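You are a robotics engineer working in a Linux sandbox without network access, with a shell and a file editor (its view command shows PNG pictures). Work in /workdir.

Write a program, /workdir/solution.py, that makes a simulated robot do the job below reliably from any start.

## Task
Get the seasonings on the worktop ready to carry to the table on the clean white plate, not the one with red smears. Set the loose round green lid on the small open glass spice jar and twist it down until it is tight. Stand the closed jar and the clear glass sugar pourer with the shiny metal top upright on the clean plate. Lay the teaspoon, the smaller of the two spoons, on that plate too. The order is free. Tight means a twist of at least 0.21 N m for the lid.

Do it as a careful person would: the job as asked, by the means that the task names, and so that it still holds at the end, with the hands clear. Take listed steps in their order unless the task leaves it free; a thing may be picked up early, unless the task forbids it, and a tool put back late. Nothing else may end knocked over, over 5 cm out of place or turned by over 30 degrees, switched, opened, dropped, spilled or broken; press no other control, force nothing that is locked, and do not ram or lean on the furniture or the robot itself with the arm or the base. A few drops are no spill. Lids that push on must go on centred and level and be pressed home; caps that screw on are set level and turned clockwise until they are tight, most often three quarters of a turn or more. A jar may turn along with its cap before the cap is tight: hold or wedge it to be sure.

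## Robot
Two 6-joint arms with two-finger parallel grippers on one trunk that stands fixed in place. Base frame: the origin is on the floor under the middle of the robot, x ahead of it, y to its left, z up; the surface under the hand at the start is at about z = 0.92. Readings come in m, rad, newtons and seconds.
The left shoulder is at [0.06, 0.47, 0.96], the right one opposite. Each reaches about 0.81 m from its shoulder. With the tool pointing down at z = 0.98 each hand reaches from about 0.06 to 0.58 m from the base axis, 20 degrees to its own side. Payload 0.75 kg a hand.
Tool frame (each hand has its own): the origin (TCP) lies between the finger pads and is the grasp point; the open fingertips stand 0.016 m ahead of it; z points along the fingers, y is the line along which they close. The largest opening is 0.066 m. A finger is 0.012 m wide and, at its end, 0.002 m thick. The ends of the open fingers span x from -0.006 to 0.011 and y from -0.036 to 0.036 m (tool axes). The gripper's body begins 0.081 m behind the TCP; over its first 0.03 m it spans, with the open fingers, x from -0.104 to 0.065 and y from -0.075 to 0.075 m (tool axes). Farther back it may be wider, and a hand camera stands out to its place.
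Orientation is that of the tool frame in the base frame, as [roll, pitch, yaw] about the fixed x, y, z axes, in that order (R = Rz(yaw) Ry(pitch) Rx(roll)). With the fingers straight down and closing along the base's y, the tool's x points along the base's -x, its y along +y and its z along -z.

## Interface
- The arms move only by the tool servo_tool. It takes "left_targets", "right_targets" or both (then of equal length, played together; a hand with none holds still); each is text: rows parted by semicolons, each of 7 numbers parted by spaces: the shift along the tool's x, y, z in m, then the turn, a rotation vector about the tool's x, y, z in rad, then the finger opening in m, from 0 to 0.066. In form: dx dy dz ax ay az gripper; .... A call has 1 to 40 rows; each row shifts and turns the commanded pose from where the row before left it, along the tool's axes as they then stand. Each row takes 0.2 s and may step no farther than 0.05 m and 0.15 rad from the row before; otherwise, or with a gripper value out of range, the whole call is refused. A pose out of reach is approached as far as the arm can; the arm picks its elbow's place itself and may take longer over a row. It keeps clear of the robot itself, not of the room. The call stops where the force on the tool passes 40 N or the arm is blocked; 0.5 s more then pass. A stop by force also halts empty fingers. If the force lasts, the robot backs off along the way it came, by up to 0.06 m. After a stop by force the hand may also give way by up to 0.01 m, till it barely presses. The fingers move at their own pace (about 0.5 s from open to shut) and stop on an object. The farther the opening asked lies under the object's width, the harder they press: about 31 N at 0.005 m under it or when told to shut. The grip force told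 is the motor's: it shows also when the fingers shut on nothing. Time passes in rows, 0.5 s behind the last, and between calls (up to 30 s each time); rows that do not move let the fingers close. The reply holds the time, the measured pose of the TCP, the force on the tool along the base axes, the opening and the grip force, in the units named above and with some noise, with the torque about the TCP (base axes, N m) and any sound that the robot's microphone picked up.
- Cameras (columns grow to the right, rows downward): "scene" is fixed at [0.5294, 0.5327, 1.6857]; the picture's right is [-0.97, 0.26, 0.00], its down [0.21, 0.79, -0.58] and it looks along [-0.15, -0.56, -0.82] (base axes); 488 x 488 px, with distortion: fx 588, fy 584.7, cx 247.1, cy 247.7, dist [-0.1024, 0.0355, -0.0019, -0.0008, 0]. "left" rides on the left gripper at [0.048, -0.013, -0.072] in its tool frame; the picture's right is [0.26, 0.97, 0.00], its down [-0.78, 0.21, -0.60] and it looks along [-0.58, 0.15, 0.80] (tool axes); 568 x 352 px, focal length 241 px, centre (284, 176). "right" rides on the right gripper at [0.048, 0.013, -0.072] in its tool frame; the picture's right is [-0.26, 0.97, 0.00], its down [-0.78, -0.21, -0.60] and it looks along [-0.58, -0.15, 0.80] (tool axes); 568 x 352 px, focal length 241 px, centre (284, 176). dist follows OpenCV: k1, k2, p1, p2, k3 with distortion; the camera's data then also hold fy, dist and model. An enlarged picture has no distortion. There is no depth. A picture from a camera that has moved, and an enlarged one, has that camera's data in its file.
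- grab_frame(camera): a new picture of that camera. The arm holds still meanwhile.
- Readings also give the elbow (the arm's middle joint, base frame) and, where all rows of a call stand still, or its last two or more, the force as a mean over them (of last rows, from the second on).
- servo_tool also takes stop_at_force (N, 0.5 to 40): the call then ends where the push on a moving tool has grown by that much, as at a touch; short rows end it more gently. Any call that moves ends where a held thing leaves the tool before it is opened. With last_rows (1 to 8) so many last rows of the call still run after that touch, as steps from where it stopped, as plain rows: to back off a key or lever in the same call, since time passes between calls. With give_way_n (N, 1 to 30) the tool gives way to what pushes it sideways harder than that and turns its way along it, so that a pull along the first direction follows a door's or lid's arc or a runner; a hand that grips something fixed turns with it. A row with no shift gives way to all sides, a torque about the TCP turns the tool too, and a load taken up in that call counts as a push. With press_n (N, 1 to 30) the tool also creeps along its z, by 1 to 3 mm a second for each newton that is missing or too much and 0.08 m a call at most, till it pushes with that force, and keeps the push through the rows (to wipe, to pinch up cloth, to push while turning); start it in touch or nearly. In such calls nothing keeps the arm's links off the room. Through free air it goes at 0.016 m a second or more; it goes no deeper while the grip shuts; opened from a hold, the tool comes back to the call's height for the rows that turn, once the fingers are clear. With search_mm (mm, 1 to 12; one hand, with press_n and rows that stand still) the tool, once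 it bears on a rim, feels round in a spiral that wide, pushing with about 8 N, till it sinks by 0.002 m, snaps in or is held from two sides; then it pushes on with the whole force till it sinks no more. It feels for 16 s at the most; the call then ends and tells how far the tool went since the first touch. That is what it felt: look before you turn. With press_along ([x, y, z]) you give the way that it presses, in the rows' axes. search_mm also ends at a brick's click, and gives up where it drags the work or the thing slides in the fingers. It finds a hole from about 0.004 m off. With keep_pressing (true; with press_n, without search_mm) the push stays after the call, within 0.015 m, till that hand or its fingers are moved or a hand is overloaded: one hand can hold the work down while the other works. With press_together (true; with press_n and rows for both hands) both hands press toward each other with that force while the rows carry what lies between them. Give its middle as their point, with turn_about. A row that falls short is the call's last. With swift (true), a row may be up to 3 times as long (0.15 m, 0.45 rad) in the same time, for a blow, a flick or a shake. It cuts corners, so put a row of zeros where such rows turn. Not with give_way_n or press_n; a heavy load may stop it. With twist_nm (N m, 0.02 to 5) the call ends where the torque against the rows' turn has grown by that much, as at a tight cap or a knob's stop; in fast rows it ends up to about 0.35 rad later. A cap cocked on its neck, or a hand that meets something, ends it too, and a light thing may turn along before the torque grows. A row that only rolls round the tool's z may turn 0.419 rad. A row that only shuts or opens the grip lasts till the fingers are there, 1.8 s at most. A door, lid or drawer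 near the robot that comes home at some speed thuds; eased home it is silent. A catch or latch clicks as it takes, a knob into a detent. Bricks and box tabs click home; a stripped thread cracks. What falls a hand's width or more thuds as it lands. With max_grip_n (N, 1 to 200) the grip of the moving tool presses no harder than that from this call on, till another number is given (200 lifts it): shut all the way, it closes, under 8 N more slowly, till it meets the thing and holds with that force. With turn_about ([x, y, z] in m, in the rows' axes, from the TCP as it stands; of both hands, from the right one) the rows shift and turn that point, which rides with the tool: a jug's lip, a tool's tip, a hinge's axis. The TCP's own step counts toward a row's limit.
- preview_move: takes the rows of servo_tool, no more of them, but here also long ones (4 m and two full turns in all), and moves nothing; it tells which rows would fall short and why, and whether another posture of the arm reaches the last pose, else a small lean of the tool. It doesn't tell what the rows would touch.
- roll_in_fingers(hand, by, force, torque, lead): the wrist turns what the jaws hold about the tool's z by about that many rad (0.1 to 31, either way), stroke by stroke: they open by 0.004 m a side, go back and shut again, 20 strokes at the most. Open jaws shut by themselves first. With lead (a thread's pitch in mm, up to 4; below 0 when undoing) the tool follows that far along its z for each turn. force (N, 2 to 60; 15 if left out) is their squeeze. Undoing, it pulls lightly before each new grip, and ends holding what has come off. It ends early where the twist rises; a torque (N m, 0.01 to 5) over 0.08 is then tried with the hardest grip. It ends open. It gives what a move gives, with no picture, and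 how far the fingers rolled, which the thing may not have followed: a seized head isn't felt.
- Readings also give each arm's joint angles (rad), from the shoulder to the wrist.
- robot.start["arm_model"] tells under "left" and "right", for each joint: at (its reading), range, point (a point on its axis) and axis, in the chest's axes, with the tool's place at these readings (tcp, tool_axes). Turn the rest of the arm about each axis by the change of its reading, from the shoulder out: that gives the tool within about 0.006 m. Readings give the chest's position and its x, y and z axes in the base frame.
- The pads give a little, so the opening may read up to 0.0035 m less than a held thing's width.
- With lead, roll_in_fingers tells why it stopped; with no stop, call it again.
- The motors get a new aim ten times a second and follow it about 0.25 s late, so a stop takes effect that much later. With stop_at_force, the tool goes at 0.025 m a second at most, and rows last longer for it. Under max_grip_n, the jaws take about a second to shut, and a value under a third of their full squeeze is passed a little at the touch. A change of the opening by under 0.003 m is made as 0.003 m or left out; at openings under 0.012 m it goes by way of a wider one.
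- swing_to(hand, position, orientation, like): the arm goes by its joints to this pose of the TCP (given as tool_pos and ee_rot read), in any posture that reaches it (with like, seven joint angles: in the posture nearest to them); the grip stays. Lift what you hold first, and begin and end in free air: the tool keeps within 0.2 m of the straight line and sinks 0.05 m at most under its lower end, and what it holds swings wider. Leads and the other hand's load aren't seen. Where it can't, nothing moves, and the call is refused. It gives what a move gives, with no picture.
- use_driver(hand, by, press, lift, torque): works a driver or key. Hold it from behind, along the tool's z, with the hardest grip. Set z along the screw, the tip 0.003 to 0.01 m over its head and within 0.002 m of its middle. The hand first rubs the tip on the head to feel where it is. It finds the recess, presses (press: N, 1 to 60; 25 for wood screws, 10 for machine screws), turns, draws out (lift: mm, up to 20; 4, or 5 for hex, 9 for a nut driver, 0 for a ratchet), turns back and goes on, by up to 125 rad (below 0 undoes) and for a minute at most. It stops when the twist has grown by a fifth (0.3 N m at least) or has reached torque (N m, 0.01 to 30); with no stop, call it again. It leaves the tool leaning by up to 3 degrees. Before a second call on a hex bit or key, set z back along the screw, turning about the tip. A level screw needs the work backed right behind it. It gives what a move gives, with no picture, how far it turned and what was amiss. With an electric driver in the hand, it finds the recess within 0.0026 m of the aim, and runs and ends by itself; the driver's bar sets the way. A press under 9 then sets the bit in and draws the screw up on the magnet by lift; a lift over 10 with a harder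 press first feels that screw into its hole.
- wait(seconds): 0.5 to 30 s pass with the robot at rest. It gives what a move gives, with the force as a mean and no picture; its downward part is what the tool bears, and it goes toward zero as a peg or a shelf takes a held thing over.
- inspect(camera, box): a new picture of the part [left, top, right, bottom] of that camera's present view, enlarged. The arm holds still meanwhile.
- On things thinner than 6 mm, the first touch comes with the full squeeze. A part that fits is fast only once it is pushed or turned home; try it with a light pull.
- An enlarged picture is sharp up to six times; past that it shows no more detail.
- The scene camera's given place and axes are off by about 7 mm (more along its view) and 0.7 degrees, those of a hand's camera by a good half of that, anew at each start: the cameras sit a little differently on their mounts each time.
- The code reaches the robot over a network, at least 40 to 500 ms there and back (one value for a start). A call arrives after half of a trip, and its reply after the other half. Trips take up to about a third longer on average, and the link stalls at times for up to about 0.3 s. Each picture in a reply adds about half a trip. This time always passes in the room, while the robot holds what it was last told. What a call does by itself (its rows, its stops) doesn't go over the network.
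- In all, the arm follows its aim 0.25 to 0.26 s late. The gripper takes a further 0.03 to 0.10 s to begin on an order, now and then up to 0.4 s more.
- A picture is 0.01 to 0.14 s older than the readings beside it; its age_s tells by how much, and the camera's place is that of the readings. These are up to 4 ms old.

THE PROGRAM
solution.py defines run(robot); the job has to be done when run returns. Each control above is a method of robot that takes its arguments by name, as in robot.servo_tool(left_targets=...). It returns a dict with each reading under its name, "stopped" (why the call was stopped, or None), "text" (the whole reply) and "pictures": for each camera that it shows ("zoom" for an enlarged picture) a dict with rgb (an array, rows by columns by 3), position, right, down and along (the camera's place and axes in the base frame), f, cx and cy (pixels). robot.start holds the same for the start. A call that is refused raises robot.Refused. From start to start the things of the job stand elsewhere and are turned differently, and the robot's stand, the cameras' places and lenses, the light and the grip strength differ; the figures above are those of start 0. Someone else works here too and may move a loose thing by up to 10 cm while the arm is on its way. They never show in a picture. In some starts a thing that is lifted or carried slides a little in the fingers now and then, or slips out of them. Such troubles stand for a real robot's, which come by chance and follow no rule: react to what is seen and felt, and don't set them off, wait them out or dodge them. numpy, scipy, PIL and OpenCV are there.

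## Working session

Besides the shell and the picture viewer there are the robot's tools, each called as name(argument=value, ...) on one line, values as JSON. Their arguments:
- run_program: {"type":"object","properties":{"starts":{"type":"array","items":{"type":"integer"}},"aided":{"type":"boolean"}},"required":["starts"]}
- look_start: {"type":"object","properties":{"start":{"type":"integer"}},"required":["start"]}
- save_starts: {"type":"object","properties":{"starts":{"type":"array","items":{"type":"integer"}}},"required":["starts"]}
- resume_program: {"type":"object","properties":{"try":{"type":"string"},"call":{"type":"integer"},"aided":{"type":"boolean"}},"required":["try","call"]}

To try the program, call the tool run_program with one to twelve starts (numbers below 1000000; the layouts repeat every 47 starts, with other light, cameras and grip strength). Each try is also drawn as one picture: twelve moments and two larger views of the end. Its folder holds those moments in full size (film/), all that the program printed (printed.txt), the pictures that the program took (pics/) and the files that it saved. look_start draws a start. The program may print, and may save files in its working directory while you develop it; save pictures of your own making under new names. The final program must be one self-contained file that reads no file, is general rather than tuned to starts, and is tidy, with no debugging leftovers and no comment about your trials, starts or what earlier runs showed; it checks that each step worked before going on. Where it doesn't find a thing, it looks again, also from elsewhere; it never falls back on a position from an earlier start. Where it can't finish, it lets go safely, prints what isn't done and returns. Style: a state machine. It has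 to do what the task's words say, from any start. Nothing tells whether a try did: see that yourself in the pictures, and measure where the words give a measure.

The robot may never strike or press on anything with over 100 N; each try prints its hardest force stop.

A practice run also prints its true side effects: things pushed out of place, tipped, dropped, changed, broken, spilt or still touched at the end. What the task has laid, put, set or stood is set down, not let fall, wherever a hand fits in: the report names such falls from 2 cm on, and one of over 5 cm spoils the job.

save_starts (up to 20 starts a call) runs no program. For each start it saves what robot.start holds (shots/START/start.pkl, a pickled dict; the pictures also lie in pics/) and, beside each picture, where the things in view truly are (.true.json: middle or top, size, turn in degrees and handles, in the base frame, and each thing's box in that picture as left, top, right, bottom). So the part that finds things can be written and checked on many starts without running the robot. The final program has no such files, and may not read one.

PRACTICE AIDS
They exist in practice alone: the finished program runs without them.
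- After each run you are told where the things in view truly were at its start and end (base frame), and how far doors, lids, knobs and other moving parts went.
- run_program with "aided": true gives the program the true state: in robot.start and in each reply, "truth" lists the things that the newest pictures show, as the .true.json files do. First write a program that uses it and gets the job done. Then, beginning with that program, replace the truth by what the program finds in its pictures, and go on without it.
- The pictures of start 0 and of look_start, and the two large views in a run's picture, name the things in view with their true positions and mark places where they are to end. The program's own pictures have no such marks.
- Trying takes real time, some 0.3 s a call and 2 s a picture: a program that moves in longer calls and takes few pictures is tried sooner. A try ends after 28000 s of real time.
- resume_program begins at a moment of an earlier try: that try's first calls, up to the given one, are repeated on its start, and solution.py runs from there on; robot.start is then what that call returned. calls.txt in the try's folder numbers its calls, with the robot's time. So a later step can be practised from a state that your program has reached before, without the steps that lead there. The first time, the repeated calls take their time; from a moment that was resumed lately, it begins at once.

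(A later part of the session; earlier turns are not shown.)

```bash
cd /workdir && cat src/f_job.py
```

```text
# ---------------------------------------------------------------- seeing and handling

# Poses of the hands for looking: azimuth toward the middle, reach, height, pitch, roll.
SURVEY = [(0.45, 0.32, 1.19, 0.0, -0.6), (0.57, 0.44, 1.13, 0.0, -1.6), (0.9, 0.42, 1.19, 0.15, -0.6),
          (1.05, 0.48, 1.13, 0.17, 0.0), (0.85, 0.51, 1.19, 0.5, 0.4), (0.75, 0.56, 1.13, 0.5, -0.2),
          (0.75, 0.45, 1.12, 0.0, 0.6), (0.5, 0.42, 1.19, 0.15, 1.2), (0.7, 0.36, 1.12, 0.6, 0.0)]
PARKED = (0.9, 0.19, 1.27, 0.45, 0.25)
THINGS = ("plate", "jar", "pourer", "lid", "spoon")
WEIGHTS = {"spoon": 0.02, "lid": 0.01, "jar": 0.1, "pourer": 0.25}
WIDTHS = {"spoon": (0.0011, 0.012), "lid": (0.031, 0.043), "jar": (0.036, 0.047), "pourer": (0.015, 0.036)}
# How far from its last place the teaspoon is sought: a spoon beyond that is the other one.
STRAY = {"spoon": 0.22}
# A jar that has slid down in the fingers would push the plate: it is checked at these distances from the plate's middle.
RIM_STOPS = (0.09, 0.135)
SLIDES = np.arange(0, 0.042, 0.002)


class Trouble(Exception):
    """A step didn't work out as planned."""


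def station(arm, azimuth, reach, height, pitch, roll):
    side = 1 if arm.side == "left" else -1
    position = SHOULDER[arm.side] * [1, 1, 0] + reach * heading(-side * azimuth) + height * UP
    return pose(position, tool_axes(-side * azimuth, pitch, side * roll))


class Worker:
    """The two arms and the cameras, with what they know of the scene: finds things and moves them."""

    def __init__(self, robot):
        self.robot = robot
        self.arms = self.left, self.right = Arm(robot, "left"), Arm(robot, "right")
        self.camera, self.scene = SceneCamera(), Scene()
        self.held = None
        self.doubts = {}
        self.false_alarms = collections.Counter()
        self.viewpoints = itertools.cycle([0.0, 0.12, -0.12])

    def trace(self, *a, **k):
        pass

    def look(self, owner, around=None, radius=0.0, arms=None):
        """A view without what the arms cover; enlarged to a radius round a place, if one is given."""
        if around is None:
            picture = self.robot.grab_frame(camera=owner.side)["pictures"][owner.side]
        else:
            ring = [[*around[:2], TABLE] + radius * heading(a) + rise * UP for a in range(7) for rise in (0, 0.1)]
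            picture = self.robot.inspect(camera=owner.side, box=owner.plain_view.box_round(ring))["pictures"]["zoom"]
        hulls = [hull for arm in arms or self.arms
                 for hull in arm.finger_hulls() + ([] if arm is owner else arm.body_hulls())]
        view = View(owner, picture, hulls, around is not None)
        if around is None:
            owner.plain_view = view
        return view

    def watch(self, place, radius):
        """Enlarged views of a place from the scene camera and from the parked hands."""
        return [self.look(owner, place, radius) for owner in (self.camera, *filter(self.is_parked, self.arms))]

    def look_round(self):
        """Views of the worktop from the hands' stations, which differ each time, and from the scene camera."""
        views, turn = [], next(self.viewpoints)
        for arm in self.arms:
            for azimuth, *rest in SURVEY:
                self.travel(arm, station(arm, azimuth + turn, *rest))
                views.append(self.look(arm))
            self.park(arm)
        self.look(self.camera)
        return views + self.watch([0.45, 0.0], 0.3)

    def unblocked(self, views, name, place):
        """The views without the parts where other things stand in front of this one."""
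        middle = np.array([place[0], place[1], TABLE])
        frames = {other: self.scene.frame(other) for other in ("jar", "pourer") if other in self.scene.places}
        if self.held:
            frames[self.held.name] = self.held.arm.tool @ np.linalg.inv(self.held.grasp)
        frames.pop(name, None)
        return [view.without([skin(other, frame) for other, frame in frames.items() if name == "plate"
                              or np.linalg.norm(frame[:3, 3] - view.eye) < np.linalg.norm(middle - view.eye)])
                for view in views]

    def search(self, name, views, near, within):
        """The score and the place of the best match for a thing, on the worktop or on the plate.

        A match that the cameras barely see counts less, and the expected place counts a little more."""
        scene, kind, fits = self.scene, self.scene.looks(name), []
        places = [near] + best_few(hints(kind, views, near, within, 0.0), lambda p: match(kind, p, views, 0.006)[0])
        if name != "plate" and "plate" in scene.places and scene.off_plate_centre(near) < within + 0.08:
            places += best_few(hints(kind, views, scene.places["plate"], 0.13, 0.008),
                               lambda p: scene.match(name, p, views, 0.006)[0])
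        for place in places:
            clear = self.unblocked(views, name, place)
            place = refine(place, lambda p, gap: scene.match(name, p, clear, gap)[0], (-1, 0, 1) if name == "spoon" else (0,))
            (score,), (seen,) = scene.match(name, place[None], clear, 0.004)
            fits.append((score * min(seen / 2.5, 1) * (place[0] > scene.edge), place))
        return max(fits, key=lambda fit: fit[0] + 0.1 * (fit is fits[0]))

    def review(self, arm, focus, skip=None):
        """Checks the things against new pictures; tells whether all are where they were."""
        scene, views, same = self.scene, self.watch(focus, 0.17) + [self.look(arm)], True
        for name in [name for name in THINGS if name in scene.places]:
            old = scene.places[name]
            clear = self.unblocked(views, name, old)
            (score,), (seen,) = scene.match(name, old[None], clear, 0.004)
            self.trace("review", thing=name, seen=seen, score=score, place=old)
            if seen < 0.5 or score > (0.12 if scene.on_plate(name) else 0.55) or name == skip:
                continue
            margin = 0.15 * (1 + self.false_alarms[name])
            better, new = self.search(name, clear, old, 0.13)
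            if better > max(SURE[name], score + margin) and np.linalg.norm((new - old)[:2]) > 0.007:
                self.trace("moved", thing=name, score=score, new=better, shift=(new - old) * 1000)
                scene.shift(name, new)
            elif score > 0.25 - margin:
                continue
            self.doubts[name], same = old, False
        return same

    def go(self, arm, targets, pace):
        if not arm.glide(targets, pace):
            raise Trouble(f"the {arm.side} arm was stopped: {arm.reply['stopped']}")

    def travel(self, arm, target):
        """Goes up and then over the things to a pose."""
        if target is None or arm.solve(target) is None:
            raise Trouble(f"the place is out of the {arm.side} arm's reach")
        high = above(arm, arm.tool)
        if high is not None and high[2, 3] > arm.tool[2, 3] + 0.01:
            self.go(arm, [high], 0.025)
        arm.grip = OPEN
        arm.anchor()
        if not arm.swing(target):
            raise Trouble(f"the {arm.side} arm was stopped: {arm.reply['stopped']}")

    def is_parked(self, arm):
        return np.linalg.norm(difference(station(arm, *PARKED), arm.tool)[:3]) < 0.04

    def park(self, *arms):
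        for arm in arms:
            if not self.is_parked(arm):
                self.travel(arm, station(arm, *PARKED))

    def approach(self, arm, tool, skip=None):
        """Brings a hand to its stand-off before a grasp; tells whether all is still as it was planned for."""
        near = stand_off(tool)
        self.travel(arm, above(arm, near))
        if not self.review(arm, tool[:3, 3], skip):
            return False
        self.go(arm, [near], 0.02)
        return self.review(arm, tool[:3, 3], skip)

    def take(self, name, arm, grasp, place):
        """Closes a hand on a thing from its stand-off."""
        tool = self.scene.frame(name, place) @ grasp
        arm.grip = OPENINGS[name]
        self.go(arm, [tool @ pose([0, 0, -0.02]), tool], 0.008)
        miss = arm.settle(tool)
        self.trace("at grasp", thing=name, miss=difference(arm.tool, tool), place=place)
        if miss > 0.005:
            raise Trouble(f"the hand didn't get to the {name}")
        arm.set_grip(0)
        self.trace("shut", thing=name, width=arm.width, miss=difference(arm.tool, tool))
        self.check_hold(name, arm)

    def pick_up(self, move):
        self.take(move.name, move.arm, move.grasp, move.start)
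        self.held, move.arm.load = move, WEIGHTS[move.name]
        del self.scene.places[move.name]

    @staticmethod
    def holds(name, arm):
        return WIDTHS[name][0] < arm.width < WIDTHS[name][1]

    def check_hold(self, name, arm):
        if not self.holds(name, arm):
            raise Trouble(f"the {name} isn't in the fingers as it should be")

    def release(self, arm, opening):
        arm.load = 0.0
        arm.set_grip(opening)
        self.go(arm, [arm.tool @ pose([0, 0, -0.02]), stand_off(arm.tool)], 0.01)

    def allow_for_slide(self):
        """Sees whether the held jar has slid down in the fingers, and raises the rest of its way by as much."""
        move = self.held
        foot = (move.arm.tool @ np.linalg.inv(move.grasp))[:3, 3]
        views = self.watch(foot, 0.12) + [self.look(move.arm)]
        scores = np.array([match(self.scene.looks("jar"), foot[None] * [1, 1, 0], views, 0.003, foot[2] - TABLE - slide)[0][0]
                           for slide in SLIDES])
        slide = SLIDES[scores.argmax()]
        self.trace("slide", thing="jar", slide=slide, best=scores.max(), none=scores[:3].max())
        if slide < 0.007 or scores.max() < scores[:3].max() + 0.03:
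            return False
        move.grasp, move.way = shifted(move.grasp, slide * UP), [shifted(tool, slide * UP) for tool in move.way]
        return True

    def carry_along(self, way):
        """Carries the held thing; the jar with stops before and on the plate's rim."""
        move, legs = self.held, [way]
        if move.name == "jar":
            feet = (np.array(way) @ np.linalg.inv(move.grasp))[:, :3, 3]
            legs = np.split(way, np.flatnonzero(np.diff(np.digitize(self.scene.off_plate_centre(feet), RIM_STOPS))) + 1)
        for leg in legs:
            self.go(move.arm, leg, 0.012)
            self.check_hold(move.name, move.arm)
            if move.name == "jar" and self.allow_for_slide() and leg is not legs[-1]:
                raise Trouble("the jar has slid in the fingers")

    def carry_to(self, goals):
        """Carries the held thing along its way, and on to another goal if the things there have moved."""
        move = part = self.held
        for _ in range(3):
            self.carry_along(part.way)
            self.trace("carried", thing=move.name, width=move.arm.width, miss=difference(move.arm.tool, part.way[-1]))
            if self.review(move.arm, part.goal):
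                return part.goal
            planner = Planner(self.scene, move.name)
            part = planner.deliver(move.arm, part.goal, move.grasp, planner.best_reaches(move.arm, goals(), move.grasp, 3))
            if part.arm is None:
                break
            move.way = move.way + part.way
        raise Trouble(f"there is no way to set the {move.name} down")

    def set_down(self, place):
        name, arm = self.held.name, self.held.arm
        tool = self.scene.frame(name, place) @ self.held.grasp
        self.go(arm, [shifted(tool, 0.008 * UP)], 0.006)
        arm.settle(shifted(tool, 0.008 * UP), 0.002)
        arm.glide([shifted(tool, -0.003 * UP)], 0.003)
        self.trace("down", thing=name, width=arm.width, miss=difference(arm.tool, tool))
        self.scene.places[name], self.doubts[name], self.held = place, place, None
        self.release(arm, OPENINGS[name])
        self.trace("placed", thing=name, goal=place)

    def let_go(self):
        """Takes a held thing back the way it came and sets it down, then takes both hands away."""
        move = self.held
        if move and self.holds(move.name, move.arm):
            here = np.argmin([np.linalg.norm(tool[:3, 3] - move.arm.tool[:3, 3]) for tool in move.way])
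            self.go(move.arm, move.way[here::-1], 0.012)
            self.set_down(move.start)
        elif move:
            self.scene.places[move.name], self.held = move.arm.tool[:3, 3] * [1, 1, 0], None
            move.arm.load = 0.0
        for arm in (self.right, self.left):
            arm.anchor()
            if arm.tool[2, 3] < TABLE + 0.17:
                self.release(arm, max(arm.grip, min(arm.width + 0.02, OPEN)))
            self.park(arm)

    def transfer(self, name, goals, arms, bound=TOO_COSTLY):
        """Carries a thing to one of the goals; tells whether there was a way to try it."""
        move = Planner(self.scene, name).move(arms, goals(), bound)
        self.trace("plan", thing=name, cost=move.cost, arm=move.arm and move.arm.side, goal=move.goal, grasp=move.grasp)
        if move.arm is None:
            return False
        self.park(self.right if move.arm is self.left else self.left)
        if self.approach(move.arm, self.scene.frame(name, move.start) @ move.grasp):
            self.pick_up(move)
            self.set_down(self.carry_to(goals))
        return True

    def bring(self, name, goals):
        """One move toward a thing's goals: straight there, nearer to the left hand, or a neighbour out of the way."""
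        scene = self.scene
        for bound in (5.0, TOO_COSTLY):
            if self.transfer(name, goals, self.arms, bound):
                return
            if name in RELAY_REACH and self.transfer(name, lambda: relay_spots(scene, self.left, name), self.arms, bound):
                return
        near = [(np.linalg.norm((place - scene.places[name])[:2]), other) for other, place in scene.places.items()
                if other not in (name, "plate") and not scene.on_plate(other)]
        for distance, other in sorted(near):
            if distance < 0.25 and self.transfer(
                    other, lambda: spots_apart(scene, *self.arms, other, name, distance + 0.06), self.arms):
                return
        raise Trouble(f"there is no free way for the {name}")


# ---------------------------------------------------------------- the job

# While it turns the lid, the right hand keeps its fingers this far round from the left hand's housing.
FINGER_BERTH = 0.7
# Torques (N m) beyond that of the free thread: the lid begins to bind, is tight, and is well past that.
BINDING, TIGHT, VERY_TIGHT = 0.11, 0.23, 0.36
# A lid that is tight after a smaller turn than this is cocked on the neck.
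LEAST_TWIST = 3.0
# Heights at which the lid's lower edge may be while it is on the jar; over the last one it rests on the rim.
LID_HEIGHTS, LID_HIGH = np.arange(0.085, 0.105, 0.001), 0.0965
# The left hand's pads centre the jar between them; along its fingers, the lid is tried at these offsets.
SEAT_OFFSETS = (0.0, 0.0, 0.005, -0.005, 0.01, -0.01)
# A lid that is pressed on sinks this far below the rim when it tips over the edge, and when it goes round the neck.
TIPPED, SEATED = 0.004, 0.0095
# How often a state may be entered.
PATIENCE = collections.defaultdict(lambda: 8, survey=3, choose=80, look_again=40, ready_jar=16, seat_lid=20, twist_lid=20)


class Job(Worker):
    """The state machine: each state is a method that does one step and returns the next state."""

    def __init__(self, robot):
        super().__init__(robot)
        self.visits = collections.Counter()
        self.lid_move, self.seat_offsets = None, iter(())
        self.torques, self.turned, self.tight = [0.08] * 3, 0.0, False

    def stroke(self):
        """The right wrist's angle at the start of a stroke on the lid, and the stroke's length."""
        jar = self.scene.places["jar"]
        start = self.right.azimuth(jar) - self.left.azimuth(jar) - np.pi / 2 + FINGER_BERTH
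        return start, min(np.pi - 2 * FINGER_BERTH, JOINT_HIGH[5] - 0.15 - start)

    def cap_pose(self, place, floor, turn=0.0):
        """The right hand's pose for a lid at a place and height, so far into a stroke."""
        return pose([place[0], place[1], TABLE + floor], rot_z(self.right.azimuth(place) - self.stroke()[0] - turn)) @ CAP_HOLD

    def look_at_neck(self):
        """Views of the jar's top from the left hand and from the right one."""
        self.left.note(self.right.reply)
        return [self.look(self.left), self.look(self.right, arms=[self.right])]

    def see_lid(self, views, place, floors):
        """Finds the lid over the jar: its place and height."""
        score, seen_at, floor = fit_lid(place, views, floors)
        self.trace("lid", thing="lid", score=score, shift=(seen_at - place) * 1000, floor=floor, place=seen_at)
        if score < 0.15:
            raise Trouble("the lid isn't where it should be")
        return seen_at, floor

    def undone(self):
        """The parts of the job that are still to do, in their order, by the state that does each."""
        parts = {"lay_spoon": ("the teaspoon on the plate", self.scene.on_plate("spoon")),
                 "ready_jar": ("the lid tight on the jar", self.scene.capped and self.tight),
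                 "stand_jar": ("the jar on the plate", self.scene.on_plate("jar")),
                 "stand_pourer": ("the sugar pourer on the plate", self.scene.on_plate("pourer"))}
        return {state: words for state, (words, done) in parts.items() if not done}

    def survey(self):
        """Calibrates arms and cameras, finds the things and charts the clutter."""
        self.park(*self.arms)
        views = self.look_round()
        calibrated = calibrate(views, self.arms)
        self.scene.places = {}
        for name in THINGS:
            score, place = self.search(name, views, np.array([0.45, 0, 0]), 1.0)
            self.trace("found", thing=name, score=score, place=place)
            if score > SURE[name]:
                self.scene.places[name] = place
        self.scene.chart(views)
        self.trace("surveyed", ok=calibrated)
        return "choose" if calibrated and len(self.scene.places) == len(THINGS) else "survey"

    def choose(self):
        if self.doubts:
            return "look_again"
        return next(iter(self.undone()), "check")

    def look_again(self):
        """Finds the things whose places are in doubt, from the parked hands or else from all stations."""
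        scene, all_round = self.scene, None
        self.park(*self.arms)
        for name in [name for name in THINGS if name in self.doubts]:
            old, hint = self.doubts[name], scene.places[name]
            views = self.watch(hint, 0.15)
            score, place = self.search(name, views, hint, 0.13)
            self.trace("again", thing=name, score=score, shift=(place - hint) * 1000, place=place)
            if score < SURE[name] + 0.06:
                all_round = all_round or self.look_round()
                score, place = max((score, place), self.search(name, all_round + views, hint, STRAY.get(name, 1.0)),
                                   key=lambda fit: fit[0])
                self.trace("again", thing=name, score=score, shift=(place - hint) * 1000, place=place)
            if score < SURE[name]:
                print(f"The {name} can't be found, or it doesn't stand upright.")
                del scene.places[name]
                return "finish"
            scene.places[name] = place
            del self.doubts[name]
            if old is not hint:
                self.false_alarms[name] += np.linalg.norm((place - old)[:2]) < 0.005
        return "choose"

    def lay_spoon(self):
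        self.bring("spoon", lambda: plate_goals(self.scene, "spoon"))
        return "choose"

    def ready_jar(self):
        """Brings jar and lid to places where both hands can work on them."""
        scene = self.scene
        here = work_cost(scene, *self.arms, scene.places["jar"])
        if here > min([cost for _, cost in work_spots(scene, *self.arms)], default=0) + (3.0 if scene.capped else 1.0):
            self.bring("jar", lambda: work_spots(scene, *self.arms))
        elif not scene.capped and (here > 6 or not Planner(scene, "lid").picks([self.right], [(CAP_HOLD, TOO_COSTLY - 6)])):
            self.bring("lid", lambda: lid_spots(scene, self.right))
        else:
            return "steady_jar"
        return "choose"

    def steady_jar(self):
        """The left hand takes hold of the jar where it stands."""
        self.park(self.right)
        place = self.scene.places["jar"]
        if not self.approach(self.left, steady_cost(self.scene, self.left, place)[1]):
            return "choose"
        self.take("jar", self.left, STEADY_HOLD, np.r_[place[:2], self.left.azimuth(place)])
        self.scene.places["jar"] = place = (self.left.tool @ np.linalg.inv(STEADY_HOLD))[:3, 3] * [1, 1, 0]
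        if not self.scene.capped:
            return "take_lid"
        self.travel(self.right, self.cap_pose(place, 0.15))
        self.right.grip = OPENINGS["lid"]
        return "twist_lid"

    def take_lid(self):
        planner, arm, jar = Planner(self.scene, "lid"), self.right, self.scene.places["jar"]
        planner.others = np.r_[planner.others, np.insert(apply(self.left.tool, HAND_POINTS), 2, 0.005, 1)]
        picks = planner.picks([arm], [(CAP_HOLD, 0.0)])
        if not picks or work_cost(self.scene, self.left, arm, jar) > TOO_COSTLY:
            raise Trouble("the lid can't be taken where it lies now")
        tool = self.scene.frame("lid", picks[0][3]) @ CAP_HOLD
        if not self.approach(arm, tool, skip="jar"):
            return "recover"
        over = self.cap_pose(jar, 0.118)
        high = shifted(tool, (over[2, 3] - tool[2, 3]) * UP)
        while arm.solve(high, 0.04) is None and arm.reach(high[:3, 3]) > 0.4:
            high = shifted(high, -0.01 * heading(arm.azimuth(high[:3, 3])))
        self.lid_move = Move(0.0, "lid", arm, CAP_HOLD, picks[0][3], jar, [shifted(tool, LIFT * UP), high, over])
        self.pick_up(self.lid_move)
        self.go(arm, self.lid_move.way, 0.014)
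        self.seat_offsets = iter(SEAT_OFFSETS)
        return "seat_lid"

    def seat_lid(self):
        """Centres the lid over the jar and presses it down round the neck."""
        arm, offset = self.right, next(self.seat_offsets, None)
        if offset is None:
            raise Trouble("the lid doesn't go over the jar's neck")
        jar = self.scene.places["jar"] + offset * self.left.tool[:3, 2] * [1, 1, 0]
        self.go(arm, [self.cap_pose(jar, 0.11)], 0.006)
        self.check_hold("lid", arm)
        lid, views = (arm.tool @ np.linalg.inv(CAP_HOLD))[:3, 3], self.look_at_neck()
        place, floor = self.see_lid(views, lid * [1, 1, 0], lid[2] - TABLE + np.arange(-0.006, 0.004, 0.001))
        jar = find_neck(jar, views[0])
        aim = shifted(arm.tool, np.r_[(jar - place)[:2], 0.104 - floor])
        self.go(arm, [aim], 0.004)
        arm.settle(aim, 0.0009)
        self.trace("over", thing="lid", miss=difference(arm.tool, aim))
        sank = arm.seek()
        self.trace("sought", thing="lid", miss=difference(arm.tool, aim), sank=sank)
        self.check_hold("lid", arm)
        depth = max(sank, aim[2, 3] - arm.tool[2, 3] - 0.005)
        seated = depth > SEATED
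        arm.anchor()
        if seated:
            self.scene.places["jar"], self.scene.capped = jar, True
            arm.grip, arm.load, self.held, self.turned = OPENINGS["lid"], 0.0, None, 0.0
        for _ in range(4):
            self.go(arm, [shifted(arm.tool, 0.025 * UP)], 0.005)
            arm.anchor()
            if not arm.adrift:
                break
        if TIPPED < depth <= SEATED:
            raise Trouble("the lid has tipped in the fingers")
        return "twist_lid" if seated else "seat_lid"

    def grip_lid(self, turn=0.0):
        """Closes the right hand on the lid that is on the jar; tells whether the lid sits down on the neck."""
        arm, jar = self.right, self.scene.places["jar"]
        self.go(arm, [self.cap_pose(jar, LID_SEAT + 0.012, turn)], 0.015)
        place, floor = self.see_lid(self.look_at_neck(), jar, LID_HEIGHTS)
        tool = self.cap_pose(place, floor if floor > LID_HIGH else LID_SEAT, turn)
        self.go(arm, [tool], 0.005)
        arm.settle(tool, 0.001)
        arm.set_grip(0)
        self.check_hold("lid", arm)
        return floor < LID_HIGH

    def leave_lid(self):
        self.right.set_grip(OPENINGS["lid"])
        self.go(self.right, [shifted(self.right.tool, 0.016 * UP)], 0.008)

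    def twist_lid(self):
        """One stroke of the wrist, clockwise, that ends early when the lid is tight."""
        arm, room, twists, firm = self.right, self.stroke()[1], [], False
        if not self.grip_lid() and self.turned < LEAST_TWIST:
            return "undo_lid"
        arm.glide([shifted(arm.tool, -0.003 * UP)], 0.003)
        while room > 0.02 and not firm:
            binding = self.torques[-1] - np.median(self.torques) > BINDING
            step = min(0.05 if binding or not twists else 0.2, room)
            self.torques.append(arm.roll(step))
            room, self.turned = room - step, self.turned + step
            twists.append(self.torques[-1] - np.median(self.torques))
            firm = min(twists[-2:]) > VERY_TIGHT or (len(twists) > 9 and np.median(twists[-9:]) > TIGHT)
        self.trace("stroke", thing="lid", torques=[int(100 * t) for t in self.torques[-len(twists):]], turned=self.turned)
        if firm and self.turned < LEAST_TWIST:
            return "undo_lid"
        self.leave_lid()
        if not firm:
            return "twist_lid"
        self.tight = True
        self.park(arm)
        self.release(self.left, OPEN)
        self.doubts["jar"] = self.scene.places["jar"]
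        return "choose"

    def undo_lid(self):
        """Turns back a lid that binds too early or rests on the rim, and lifts it off for another try."""
        arm = self.right
        while self.turned > 0:
            back = min(self.turned + 0.3, self.stroke()[1])
            self.leave_lid()
            self.grip_lid(back)
            arm.roll(-back)
            self.turned -= back - 0.2
        self.held, self.scene.capped, self.torques = self.lid_move, False, [0.08] * 3
        self.go(arm, [shifted(arm.tool, 0.022 * UP)], 0.004)
        return "seat_lid"

    def stand_jar(self):
        self.bring("jar", lambda: plate_goals(self.scene, "jar"))
        return "choose"

    def stand_pourer(self):
        self.bring("pourer", lambda: plate_goals(self.scene, "pourer"))
        return "choose"

    def recover(self):
        """Lets go of everything, sees whether the lid is on the jar, and doubts every place."""
        scene = self.scene
        self.let_go()
        if len(scene.places) + scene.capped < len(THINGS):
            return "survey"
        if not self.tight:
            jar = scene.places["jar"]
            lid = scene.places.pop("lid", jar)
            scene.capped = fit_lid(jar, self.watch(jar, 0.1), LID_HEIGHTS)[0] > SURE["lid"]
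            if not scene.capped:
                scene.places["lid"] = lid
        self.doubts = {name: self.doubts.get(name, place) for name, place in scene.places.items()}
        return "choose"

    def check(self):
        """A last look at the plate and all that is on it."""
        self.doubts = dict(self.scene.places)
        return "choose" if self.look_again() == "choose" and self.undone() else "finish"

    def work(self, state="survey"):
        while state != "finish" and self.visits[state] < PATIENCE[state]:
            self.trace("state", state=state)
            self.visits[state] += 1
            try:
                state = getattr(self, state)()
            except Exception as trouble:
                self.trace("trouble", text=__import__("traceback").format_exc())
                print(f"In {state}: {trouble}.")
                state = "recover"
        with contextlib.suppress(Trouble, self.robot.Refused):
            self.let_go()
        for words in self.undone().values():
            print(f"Not done: {words}.")


def run(robot):
    Job(robot).work()
```

```bash
cd /workdir && python3 tools/tr.py runs/034_start119 270 520 | cut -c1-230 | head -150
```

```text
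     rv: pla 0.33/1.5
275 445s at grasp pourer miss=[ 0.6  0.2  0.9 -0.1 -0.4 -0.2] err=[ 2.1 -1.1]
276 446s shut pourer width=26.5 miss=[ 0.9  0.2  1.1 -0.1 -0.2 -0.1]
277 452s carried pourer width=26.5 miss=[-1.9 -1.   6.8 -1.  -1.1 -0.4]
     rv: pla 0.23/2.8, jar 0.25/2.4, spo 0.30/3.9
284 459s down pourer width=26.5 miss=[-0.  -0.6  1.2 -0.6 -1.  -0.2]
286 462s placed pourer goal=[375. 164. -44.] z74 tilt 0
286 462s state look_again
290 466s again pourer score=0.353 shift=[ 42.8  17.7 770.3] err=[45.  17.9] z74 tilt 0
332 538s again pourer score=0.367 shift=[-1.1 -2.3  0. ] err=[ 1.1 -2.1] z74 tilt 0
332 538s state check
335 538s again plate score=0.382 shift=[1.5 1.2 0. ] err=[4.2 1.2] z10 tilt 0
338 538s again jar score=0.436 shift=[ 0.1 -0.3  0. ] err=[ 3.  -0.2] z56 tilt 0
341 538s again pourer score=0.35 shift=[ 43.   27.5 770.3] err=[44.1 25.4] z74 tilt 0
383 616s again pourer score=0.35 shift=[ 43.   27.5 770.3] err=[44.1 25.4] z74 tilt 0
386 616s again spoon score=0.417 shift=[-1.1  1.6  4. ] err=[ 3.  -0.1] z17 tilt 17
386 616s state stand_pourer
386 616s plan pourer cost=2.834 left goal=[369. 162. -45.] p0.80
401 servo_tool >> stopped in row 2 (left hand): the force on the tool passed its limit at 40 N (the readings are from after the stop); the commanded pose is now the measured one
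     rv: pla 0.27/2.9, jar 0.22/4.1, pou 0.34/4.1, spo 0.30/4.5, pla 0.26/2.8, jar 0.22/4.1, pou 0.34/4.1, spo 0.31/4.5
401 639s at grasp pourer miss=[-0.3 -0.6  8.4 -1.4 -0.5  0.2] err=[39.1 27.4]
401 639s trouble 
401 639s state recover
405 648s state look_again
408 648s again plate score=0.377 shift=[-0.7 -0.4  0. ] err=[3.5 1.8] z10 tilt 0
411 648s again jar score=0.354 shift=[-0.9  0.2  0. ] err=[2.1 1. ] z56 tilt 0
414 648s again pourer score=0.306 shift=[-0.4 -2.8  0. ] err=[40.7 24.6] z74 tilt 0
456 721s again pourer score=0.324 shift=[-40.9 -24.4   0. ] err=[0.2 3. ] z74 tilt 0
459 721s again spoon score=0.42 shift=[ 0.7 -0.9  2. ] err=[ 2.7 -0. ] z17 tilt 19
459 721s state check
462 721s again plate score=0.394 shift=[ 0.4 -0.7  0. ] err=[3.9 1.1] z10 tilt 0
465 721s again jar score=0.441 shift=[ 0.4 -0.8  0. ] err=[2.5 0.2] z56 tilt 0
468 721s again pourer score=0.253 shift=[-0.2 -3.4  0. ] err=[ 0.  -0.4] z74 tilt 0
510 799s again pourer score=0.323 shift=[-0.5 -3.7  0. ] err=[-0.3 -0.7] z74 tilt 0
513 799s again spoon score=0.433 shift=[ 0.4 -0.2  0. ] err=[ 3.1 -0.2] z17 tilt 19
```

```bash
cd /workdir && cat src/d_find.py
```

```text
# ---------------------------------------------------------------- finding the things

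# The things as parts: colour, share in the score, and shape (of round parts: radius, lowest and highest point).
PARTS = {
    "plate": [("white", 1.0, (0.1, 0.02, 0.02))],
    "lid": [("green", 1.0, (0.0193, 0.0, 0.018))],
    "jar": [("jar", 0.45, (0.0205, 0.002, 0.068)), ("olive", 0.15, (0.0195, 0.054, 0.068)),
            ("busy", 0.4, (0.0175, 0.08, 0.1))],
    "closed jar": [("jar", 0.15, (0.0205, 0.002, 0.067)), ("olive", 0.35, (0.0195, 0.053, 0.067)),
                   ("green", 0.5, (0.0193, 0.086, 0.104))],
    "pourer": [("grey", 0.6, (0.031, 0.0025, 0.0285)), ("busy", 0.4, (0.033, 0.001, 0.0275))],
    "spoon": [("grey", 0.57, "handle"), ("grey", 0.43, "bowl")],
}
# The teaspoon from the end of its handle to the tip of its bowl: place along it, half width, height.
SPOON = np.array([[-0.065, 0.0045, 0.002], [-0.053, 0.0045, 0.0025], [-0.04, 0.004, 0.004], [-0.027, 0.0037, 0.006],
                  [-0.014, 0.0032, 0.009], [-0.001, 0.0026, 0.0115], [0.012, 0.002, 0.013], [0.028, 0.008, 0.01],
                  [0.037, 0.013, 0.009], [0.047, 0.0145, 0.009], [0.057, 0.013, 0.009], [0.066, 0.008, 0.009]])
SPOON_ARCH = np.array([0, 0.0005, 0.002, 0.004, 0.007, 0.009, 0.01, 0.005, 0.001, 0, 0.001, 0.005])
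SPOON_PARTS = {"handle": slice(0, 7), "bowl": slice(7, 12)}
# A colour that each thing shows, whichever way it is seen, at a height over its middle.
CUES = {"plate": ("white", 0.01), "lid": ("green", 0.009), "jar": ("olive", 0.062), "pourer": ("grey", 0.018),
        "closed jar": ("green", 0.096), "spoon": ("grey", 0.009)}
SURE = {"plate": 0.3, "lid": 0.4, "jar": 0.28, "pourer": 0.3, "spoon": 0.25}
SEARCH = Sheet(0.004, y=(-0.5, 0.5))


def round_outline(radius, low, high, eyes, gap):
    """Points just inside and just outside the outline of an upright cylinder, as eyes at these offsets see it."""
    limit = np.arccos(np.minimum(radius / np.linalg.norm(eyes[:, :2], axis=1, keepdims=True), 1))
    count, levels = (15, 0) if high == low else (7, 2 if high - low < radius else 4)
    arc = np.linspace(-0.9, 0.9, count)
    front, back = arc * limit, np.pi + arc * (np.pi - limit)
    angles = np.c_[front, np.where(eyes[:, 2:] > high, back, front), np.tile([-1, 1], levels) * limit]
    angles += np.arctan2(eyes[:, 1:2], eyes[:, :1])
    heights = np.r_[[low] * count, [high] * count, np.repeat(np.linspace(low, high, levels + 2)[1:-1], 2)]
    lift = np.r_[[-0.6] * count, [0.6] * count, [0] * 2 * levels] * (high > low)
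    return [np.stack([(radius + g) * np.cos(angles), (radius + g) * np.sin(angles),
                      np.broadcast_to(heights + g * lift, angles.shape)], -1) for g in (-gap, gap)]


def spoon_outline(part, gap):
    """Points just inside and just outside the outline of the spoon's handle or bowl."""
    rows, tip, sides = SPOON[SPOON_PARTS[part]], (-0.069 if part == "handle" else 0.07), []
    for g in (-gap, gap):
        half = np.maximum(rows[:, 1] + g, 0)
        along, across = np.r_[rows[:, 0], rows[:, 0], [tip + np.sign(tip) * g] * 2], np.r_[half, -half, 0.001, -0.001]
        sides.append(np.c_[along, across, np.interp(along, SPOON[:, 0], SPOON[:, 2])])
    return sides


def match(name, places, views, gap, floor=0.0, lean=(0, 0, 0)):
    """How well a thing's outline fits the pictures at each place (x, y, turn), and how much of it they show."""
    feet, weights = places * [1, 1, 0] + np.outer(TABLE + floor, UP), np.array([part[1] for part in PARTS[name]])
    axes = (Rotation.from_rotvec(lean) * Rotation.from_rotvec(places * UP * (name == "spoon"))).as_matrix()
    total, seen = np.zeros((2, len(weights), len(places)))
    for k, (colour, _, shape) in enumerate(PARTS[name]):
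        for view in views:
            outline = spoon_outline(shape, gap) if name == "spoon" else round_outline(*shape, view.eye - feet, gap)
            inner, outer = (view.project(feet[:, None] + points @ axes.transpose(0, 2, 1)) for points in outline)
            shown = sample(view.clear, inner) * sample(view.clear, outer)
            shown *= np.minimum(0.001 * view.lens[0, 0] / np.linalg.norm(view.eye - feet, axis=1)[:, None], 1.7) ** 2
            rating = view.showing(colour, np.mean(floor))
            total[k] += (shown * (sample(rating, inner) - sample(rating, outer))).mean(1)
            seen[k] += shown.mean(1)
    return weights @ (total / (seen + 0.1)), weights @ seen


def refine(place, rate, turns):
    """Climbs from a place to the one near it that is rated best, by ever finer steps."""
    moves = np.array(list(itertools.product((-1, 0, 1), (-1, 0, 1), turns))) * [1, 1, 20]
    for step, gap in ((0.003, 0.005), (0.0015, 0.003), (0.0007, 0.002), (0.0003, 0.0015)):
        for _ in range(5):
            best = moves[rate(place + step * moves, gap).argmax()]
            place = place + step * best
            if not best.any():
                break
    return place


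def hints(name, views, near, within, floor):
    """The places (x, y, turn), no farther than `within` from a point, at which the pictures show a thing's colour."""
    colour, height = CUES[name]
    seen = sum(v.from_above(v.clear, SEARCH, floor + height) for v in views)
    cue = sum(v.from_above(v.showing(colour, floor) * v.clear, SEARCH, floor + height) for v in views) / (seen + 0.2)
    if name == "plate":
        cue = cv2.blur(cue * np.minimum(seen, 1), (31, 31)) / (cv2.blur(np.minimum(seen, 1), (31, 31)) + 0.1)
    cells = cue > 0.4
    if name == "spoon":
        spots = blur(cue, 2) - blur(cue, 5)
        cells = (spots > 0.1) & (spots == ndimage.maximum_filter(spots, 3))
    places = SEARCH.place(np.argwhere(cells)) * [1, 1, 0]
    if name == "spoon":
        # The cue marks the bowl; try the handle all round it.
        turns = np.arange(0, 2 * np.pi, 0.07)
        places = (places[:, None] + np.c_[-0.047 * np.cos(turns), -0.047 * np.sin(turns), turns]).reshape(-1, 3)
    return places[np.linalg.norm(places[:, :2] - near[:2], axis=1) < within]


def best_few(places, rate):
    """Up to three distinct places that are rated best."""
    found, scores = [], rate(places) if len(places) else None
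    while len(found) < 3 and len(places):
        found.append(places[scores.argmax()])
        others = np.linalg.norm(places[:, :2] - found[-1][:2], axis=1) > 0.025
        places, scores = places[others], scores[others]
    return found


def fit_lid(place, views, floors):
    """The score, place and height of the lid's lower edge that suit the pictures best, for a lid near a place."""
    places = place + 0.001 * np.array(list(itertools.product(range(-7, 8), range(-7, 8), [0])))
    unlikely = (np.linalg.norm(places - place, axis=1) / 0.025) ** 2
    scores = np.array([match("lid", places, views, 0.0017, floor)[0] - unlikely for floor in floors])
    weights = np.exp((scores - scores.max()) / 0.02)
    weights /= weights.sum()
    return scores.max(), weights.sum(0) @ places, weights.sum(1) @ floors


def find_neck(place, view):
    """The place of the jar's neck, corrected across a level view: the rings of its thread mirror about its axis."""
    across = np.cross(place - view.eye, UP)
    across *= 0.00025 / np.linalg.norm(across)
    light = np.log(blur(view.rgb[..., 1].astype(np.float32), 0.8) + 4)
    edges = blur(np.minimum(np.hypot(*np.gradient(light)), 0.19), 0.7)
    points = place + np.arange(-96, 97)[:, None] * across + (TABLE + np.arange(0.084, 0.112, 0.0005))[:, None, None] * UP
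    windows = np.lib.stride_tricks.sliding_window_view(sample(edges, view.project(points)), 169, axis=1)
    windows = windows - windows.mean(2, keepdims=True)
    return place + (((windows * windows[..., ::-1]).sum((0, 2)) / (windows ** 2).sum((0, 2))).argmax() - 12) * across
```

```bash
cd /workdir && cat tools/ov.py | head -60; ls runs/034_start119 runs/034_start119/pics | head -40; sed -n 285,292p runs/034_start119/calls.txt | cut -c1-200; cat tools/snapjob.py; cat tools/cands.py
```

```text
"""python3 tools/ov.py RUN lo hi [call] : views of these calls with the outline of the things as the program had them at that call's last mark"""
exec(open('/workdir/tools/lib.py').read())
d,lo,hi=sys.argv[1],int(sys.argv[2]),int(sys.argv[3]); V=run_views(d,lo,hi); c=int(sys.argv[4]) if len(sys.argv)>4 else hi
m=[m for m in marks(d) if m['call']<=c][-1]; sc=Scene(); sc.places=dict(m['places'])
if 'place' in m and 'thing' in m: sc.places[m['thing']]=m['place']
ims=[]
for n,v in V.items():
    im=shade(v)
    for name,pl in sc.places.items():
        fl=m.get('floor',0) if name==m.get('thing') and 'floor' in m else sc.rest(name,pl[None])[0][0]
        fr=sc.frame(name,pl*[1,1,name=='spoon']); fr[2,3]=TABLE+fl; O=[spoon_outline(sh,0)[0] if name=='spoon' else round_outline(*sh,(v.eye-fr[:3,3])[None],0.0)[0][0] for c_,w,sh in PARTS[name]]
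        for pts in O:
            for p in v.project(apply(fr,pts)): cv2.circle(im,tuple(int(x) for x in p),2,(0,0,255),-1)
    ims.append(im)
mont(ims,3,'/tmp/a.png',list(V))
runs/034_start119:
calls.txt
film
film.png
log.pkl
pics
printed.txt
solution.py

runs/034_start119/pics:
000_left.json
000_left.png
000_right.json
000_right.png
000_scene.json
000_scene.png
008_left.json
008_left.png
010_left.json
010_left.png
013_left.json
013_left.png
015_left.json
015_left.png
018_left.json
018_left.png
020_left.json
020_left.png
023_left.json
023_left.png
025_left.json
025_left.png
028_left.json
028_left.png
032_right.json
032_right.png
034_right.json
034_right.png
037_right.json
037_right.png
285 459.8 s servo_tool
286 462.3 s servo_tool
287 466.3 s servo_tool
288 466.5 s inspect
289 466.7 s inspect
290 466.9 s inspect
291 471.5 s servo_tool
292 471.6 s grab_frame
"""job_at(run, call): the job object as it was at a state mark"""
exec(open('/workdir/tools/lib.py').read())
exec(open('/workdir/exp/rec.py').read()); exec(open('/workdir/exp/dev.py').read())
Worker.trace=lambda *a,**k: None
def job_at(d,call):
    M=[m for m in marks(d,'state') if m['call']<=call][-1]
    return restore(NS(Refused=Trouble,start=pickle.load(open('/workdir/shots/0/start.pkl','rb'))),base64.b64encode(M['snap']))
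def chart_png(sc,f='/tmp/a.png'):
    im=np.zeros(SEARCH.shape+(3,),np.uint8); im[...,2]=255*(sc.crowding[...,0]>.199); im[...,0]=255*(sc.crowding[...,1]>.199)
    im=cv2.resize(im,None,fx=4,fy=4,interpolation=0)
    for x,y,r,t in sc.solids():
        c=SEARCH.cells([x,y])*4; cv2.circle(im,(int(c[1]),int(c[0])),int(r*1000),(0,255,0),1)
    cv2.imwrite(f,im[::-1,::-1])
"""all candidates (score, seen, per-view, error) of the 'again' searches -> /tmp/cands.pkl"""
import warnings; warnings.simplefilter('ignore')
exec(open('/workdir/tools/snapjob.py').read())
out=[]
for d in sys.argv[2:]:
    if not os.path.exists(d+'/log.pkl') or not marks(d,'found'): continue
    off=frame_offset(d); M=marks(d); last=set()
    for i,m in enumerate(M):
        if m['name']!='again' or (M[i-1]['name']=='again' and M[i-1]['thing']==m['thing']): continue
        name=m['thing']; t=m['truth'][NAMES[name]]
        if t['tilt']>50 or t['centre'][0]>.8: continue
        key=(name,tuple(t['centre']),len([k for k in('jar','pourer') if np.linalg.norm((m['places'][k]-m['places']['plate'])[:2])<.1]))
        if key in last: continue
        last.add(key); j=job_at(d,m['call']); V=list(run_views(d,m['call']-2,m['call']).values()); sc=j.scene; sc.places=dict(m['places']); j.held=None; row=[]
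        near=m['places'][name]; kind=sc.looks(name)
        P=[near]+best_few(hints(kind,V,near,.13,0.0),lambda p:match(kind,p,V,.006)[0])
        if name!='plate' and sc.off_plate_centre(near)<.21: P+=best_few(hints(kind,V,sc.places['plate'],.13,.008),lambda p:sc.match(name,p,V,.006)[0])
        for p in P:
            C=j.unblocked(V,name,p); p=refine(p,lambda q,g:sc.match(name,q,C,g)[0],(-1,0,1) if name=='spoon' else (0,))
            (s,),(n,)=sc.match(name,p[None],C,.004); pv=[[x[0] for x in sc.match(name,p[None],[c],.004)] for c in C]
            e=np.linalg.norm((apply(sc.frame(name,p),[0,0,{'spoon':.007,'pourer':.0675,'jar':.05}.get(name,0)])-off-t['centre'])[:2])*1e3
            if name=='spoon' and abs(wrap(p[2]-np.radians(t['yaw'])))>.4: e+=50
            row.append((s*(p[0]>sc.edge),n,e,pv))
        out.append((d[5:],m['call'],name,row))
pickle.dump(out,open(sys.argv[1],'wb'))
```

```bash
cd /workdir && python3 tools/ov.py runs/034_start119 288 290 290 && cat src/e_plan.py | head -150
```

```text
# ---------------------------------------------------------------- the scene

# Round things as stacks of cylinders: radius, top.
BODIES = {"plate": [(0.1, 0.02)], "lid": [(0.0193, 0.018)], "jar": [(0.0215, 0.083), (0.0193, 0.104)],
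          "pourer": [(0.034, 0.1), (0.024, 0.117), (0.0135, 0.135)]}
LOW_THINGS = ("plate", "lid", "spoon")
PLATE_PROFILE = ([0.062, 0.1, 0.101], [0.006, 0.02, 0.0])
# Clutter counts as tall, but for the shallow blue dish.
CLUTTER_TOPS = np.array([0.1, 0.036])
LID_SEAT = 0.089


def cylinders(name, frame):
    """A thing with its foot in this pose, as upright cylinders: x, y, radius, top."""
    if name == "spoon":
        along = apply(frame, SPOON[:, :1] * [1, 0, 0])
        return np.c_[along[:, :2], SPOON[:, 1] + 0.002, along[:, 2] + SPOON[:, 2] + 0.002]
    return np.array([[*frame[:2, 3], radius, frame[2, 3] + top] for radius, top in BODIES[name]])


def skin(name, frame):
    """Points all round a thing, from its foot to its top."""
    ring = np.array([heading(a) for a in np.linspace(0, 2 * np.pi, 4 if name == "spoon" else 16, endpoint=False)])
    return np.concatenate([[x, y, z] + radius * ring for x, y, radius, top in cylinders(name, frame)
                           for z in (frame[2, 3], top)])


class Scene:
    """Where the things of the job are, and what else stands on the worktop."""

    def __init__(self):
        self.places, self.capped = {}, False
        self.edge = 0.25
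        self.crowding = np.zeros(SEARCH.shape + (2,), np.float32)

    def chart(self, views):
        """Takes whatever isn't bare wood, nor a thing of the job, for clutter."""
        views = [view.without([skin(name, self.frame(name)) for name in self.places]) for view in views]
        seen = sum(v.from_above(v.clear, SEARCH) for v in views)
        wood = sum(v.from_above(v.clear * v.colours["wood"], SEARCH) for v in views)
        rows = wood.sum(1) / (seen.sum(1) + 1)
        front = max(range(8, 50), key=lambda i: rows[i:i + 6].min() - rows[i - 3:i].min())
        self.edge = SEARCH.place([front, 0])[0]
        taken = (wood < 0.7 * seen) & (seen > 1.5)
        taken[:front + 3] = False
        for x, y, radius, _ in self.solids():
            taken &= np.linalg.norm(SEARCH.points()[..., :2] - [x, y], axis=2) > radius + 0.015
        taken = ndimage.binary_opening(taken, np.ones((3, 3)))
        blue = sum(v.from_above(v.clear * v.colours["blue"], SEARCH, 0.022) for v in views) > 0.4 * seen + 0.5
        blue = ndimage.binary_closing(ndimage.binary_opening(blue, np.ones((2, 2))), np.ones((13, 13)))
        shallow = ndimage.distance_transform_edt(~blue) < 4.5
        tall = ndimage.binary_opening(taken & ~shallow, np.ones((3, 3)))
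        for k, cells in enumerate((tall, taken)):
            self.crowding[..., k] = np.maximum(0.2 - SEARCH.step * (ndimage.distance_transform_edt(~cells) - 1), 0)

    def looks(self, name):
        return "closed jar" if name == "jar" and self.capped else name

    def off_plate_centre(self, place):
        return np.linalg.norm(place[..., :2] - self.places["plate"][:2], axis=-1)

    def on_plate(self, name):
        """Whether the spoon lies within the plate's rim, or a round thing stands on its flat middle."""
        if name not in self.places or "plate" not in self.places:
            return False
        parts = cylinders(name, self.frame(name))
        limit = 0.102 if name == "spoon" else PLATE_PROFILE[0][0] + 0.55 * parts[0, 2]
        return (self.off_plate_centre(parts) + parts[:, 2]).max() < limit

    def shift(self, name, place):
        """Notes a thing's new place; the plate takes along what is on it."""
        if name == "plate":
            for other in list(filter(self.on_plate, self.places)):
                self.places[other] = self.places[other] + place - self.places["plate"]
        self.places[name] = place

    def rest(self, name, places):
        """How high over the worktop a thing's foot rests at each place, and the turn by which the plate makes it lean."""
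        if name == "plate" or "plate" not in self.places or self.off_plate_centre(places).min() > 0.17:
            return np.zeros(len(places)), np.zeros((len(places), 3))
        if name == "spoon":
            turns, along, arch, weight_at = places[:, 2], SPOON[:, 0], SPOON_ARCH, 0.015
        else:
            turns = np.arctan2(*(places - self.places["plate"]).T[1::-1])
            along, arch, weight_at = BODIES[name][0][0] * np.linspace(-1, 1, 21), 0.0, 0.0
        ways = np.c_[np.cos(turns), np.sin(turns), 0 * turns]
        ground = np.interp(self.off_plate_centre(places[:, None] + along[:, None] * ways[:, None]), *PLATE_PROFILE) - arch
        slopes = np.linspace(-0.5, 0.5, 51)
        floors = (ground[:, None] - np.outer(slopes, along)).max(2)
        lowest = (floors + weight_at * slopes + 1e-4 * slopes ** 2).argmin(1)
        return floors[np.arange(len(places)), lowest], np.arctan(slopes[lowest])[:, None] * np.cross(ways, UP)

    def frame(self, name, place=None):
        place = self.places[name] if place is None else place
        (floor,), (lean,) = self.rest(name, place[None])
        return pose([place[0], place[1], TABLE + floor], rot(lean) @ rot_z(place[2]))

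    def match(self, name, places, views, gap):
        return match(self.looks(name), places, views, gap, *self.rest(name, places))

    def solids(self, skip=()):
        return np.concatenate([cylinders(name, self.frame(name)) for name in self.places if name not in skip]
                              + [[[0, 0, 0, 0]]])

    def gap(self, points, solids):
        """The least distance from points to these cylinders or to the clutter."""
        points = points.reshape(-1, 3)
        points = points[points[:, 2] < TABLE + 0.2]
        if not len(points):
            return 0.1
        side = np.c_[np.hypot(points[:, :1] - solids[:, 0], points[:, 1:2] - solids[:, 1]) - solids[:, 2],
                     0.2 - sample(self.crowding, SEARCH.cells(points)[:, ::-1])]
        over = points[:, 2:] - np.r_[solids[:, 3], TABLE + CLUTTER_TOPS]
        return np.hypot(np.maximum(side, 0), np.maximum(over, 0)).min()


# ---------------------------------------------------------------- planning

def box_points(spans):
    axes = [np.linspace(low, high, int((high - low) / 0.022) + 2) for low, high in spans]
    return np.array(list(itertools.product(*axes)))


HAND_POINTS = np.concatenate([box_points(box) for box in HAND_BOXES])


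def finger_points(opening):
    return np.array([[x, side * (opening / 2 + y), 0.016 - back] for back in np.linspace(0, 0.08, 8) for side in (-1, 1)
                     for x in (-0.001 - 0.16 * back, 0.01 + 0.33 * back) for y in (0, 0.002 + 0.42 * back)])


def hold(point, pad, pitch, tilt=0.0, turn=0.0):
    """The tool's pose, in a thing's own axes, that brings a point between the pads to a point of the thing."""
    axes = rot([tilt, 0, 0]) @ tool_axes(turn, pitch)
    return pose(np.array(point) - axes @ pad, axes)


# The ways to hold each thing, with a cost for the less safe ones.
HOLDS = {
    "spoon": [(hold([-0.003, 0, 0.0105 + 0.03 * tilt ** 2], [0.0045, 0, 0.009], pitch, tilt, turn), pitch + 60 * tilt ** 2)
              for pitch in (0, 0.25, 0.5, 0.7) for tilt in (0, -0.15, 0.15, -0.3, 0.3) for turn in (0, np.pi)],
    "lid": [(hold([0, 0, 0.011], [0.0045, 0, 0.007], pitch), pitch) for pitch in (0, 0.25, 0.5, 0.65)],
    "jar": [(hold([0, 0, height], [0.0045, 0, 0.004], pitch), abs(pitch - 0.75))
            for height, pitch in ((0.07, 0.25), (0.064, 0.5), (0.06, 0.75), (0.06, 0.9), (0.06, 1.05), (0.064, 1.25))],
    "pourer": [(hold([0, 0, 0.1245 + min(0.012 / np.cos(pitch), 0.0075 / np.sin(pitch))], [0.0045, 0, 0.004], pitch),
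                abs(pitch - 0.8)) for pitch in (0.5, 0.65, 0.8, 0.95, 1.1, 1.25, 1.4)],
}
CAP_HOLD = hold([0, 0, 0.005], [0, 0, 0.016], 0.0)
STEADY_HOLD = hold([0, 0, 0.068], [0.0045, 0, 0.006], 1.5)
OPENINGS = {"spoon": 0.026, "lid": 0.054, "jar": OPEN, "pourer": 0.056}
```

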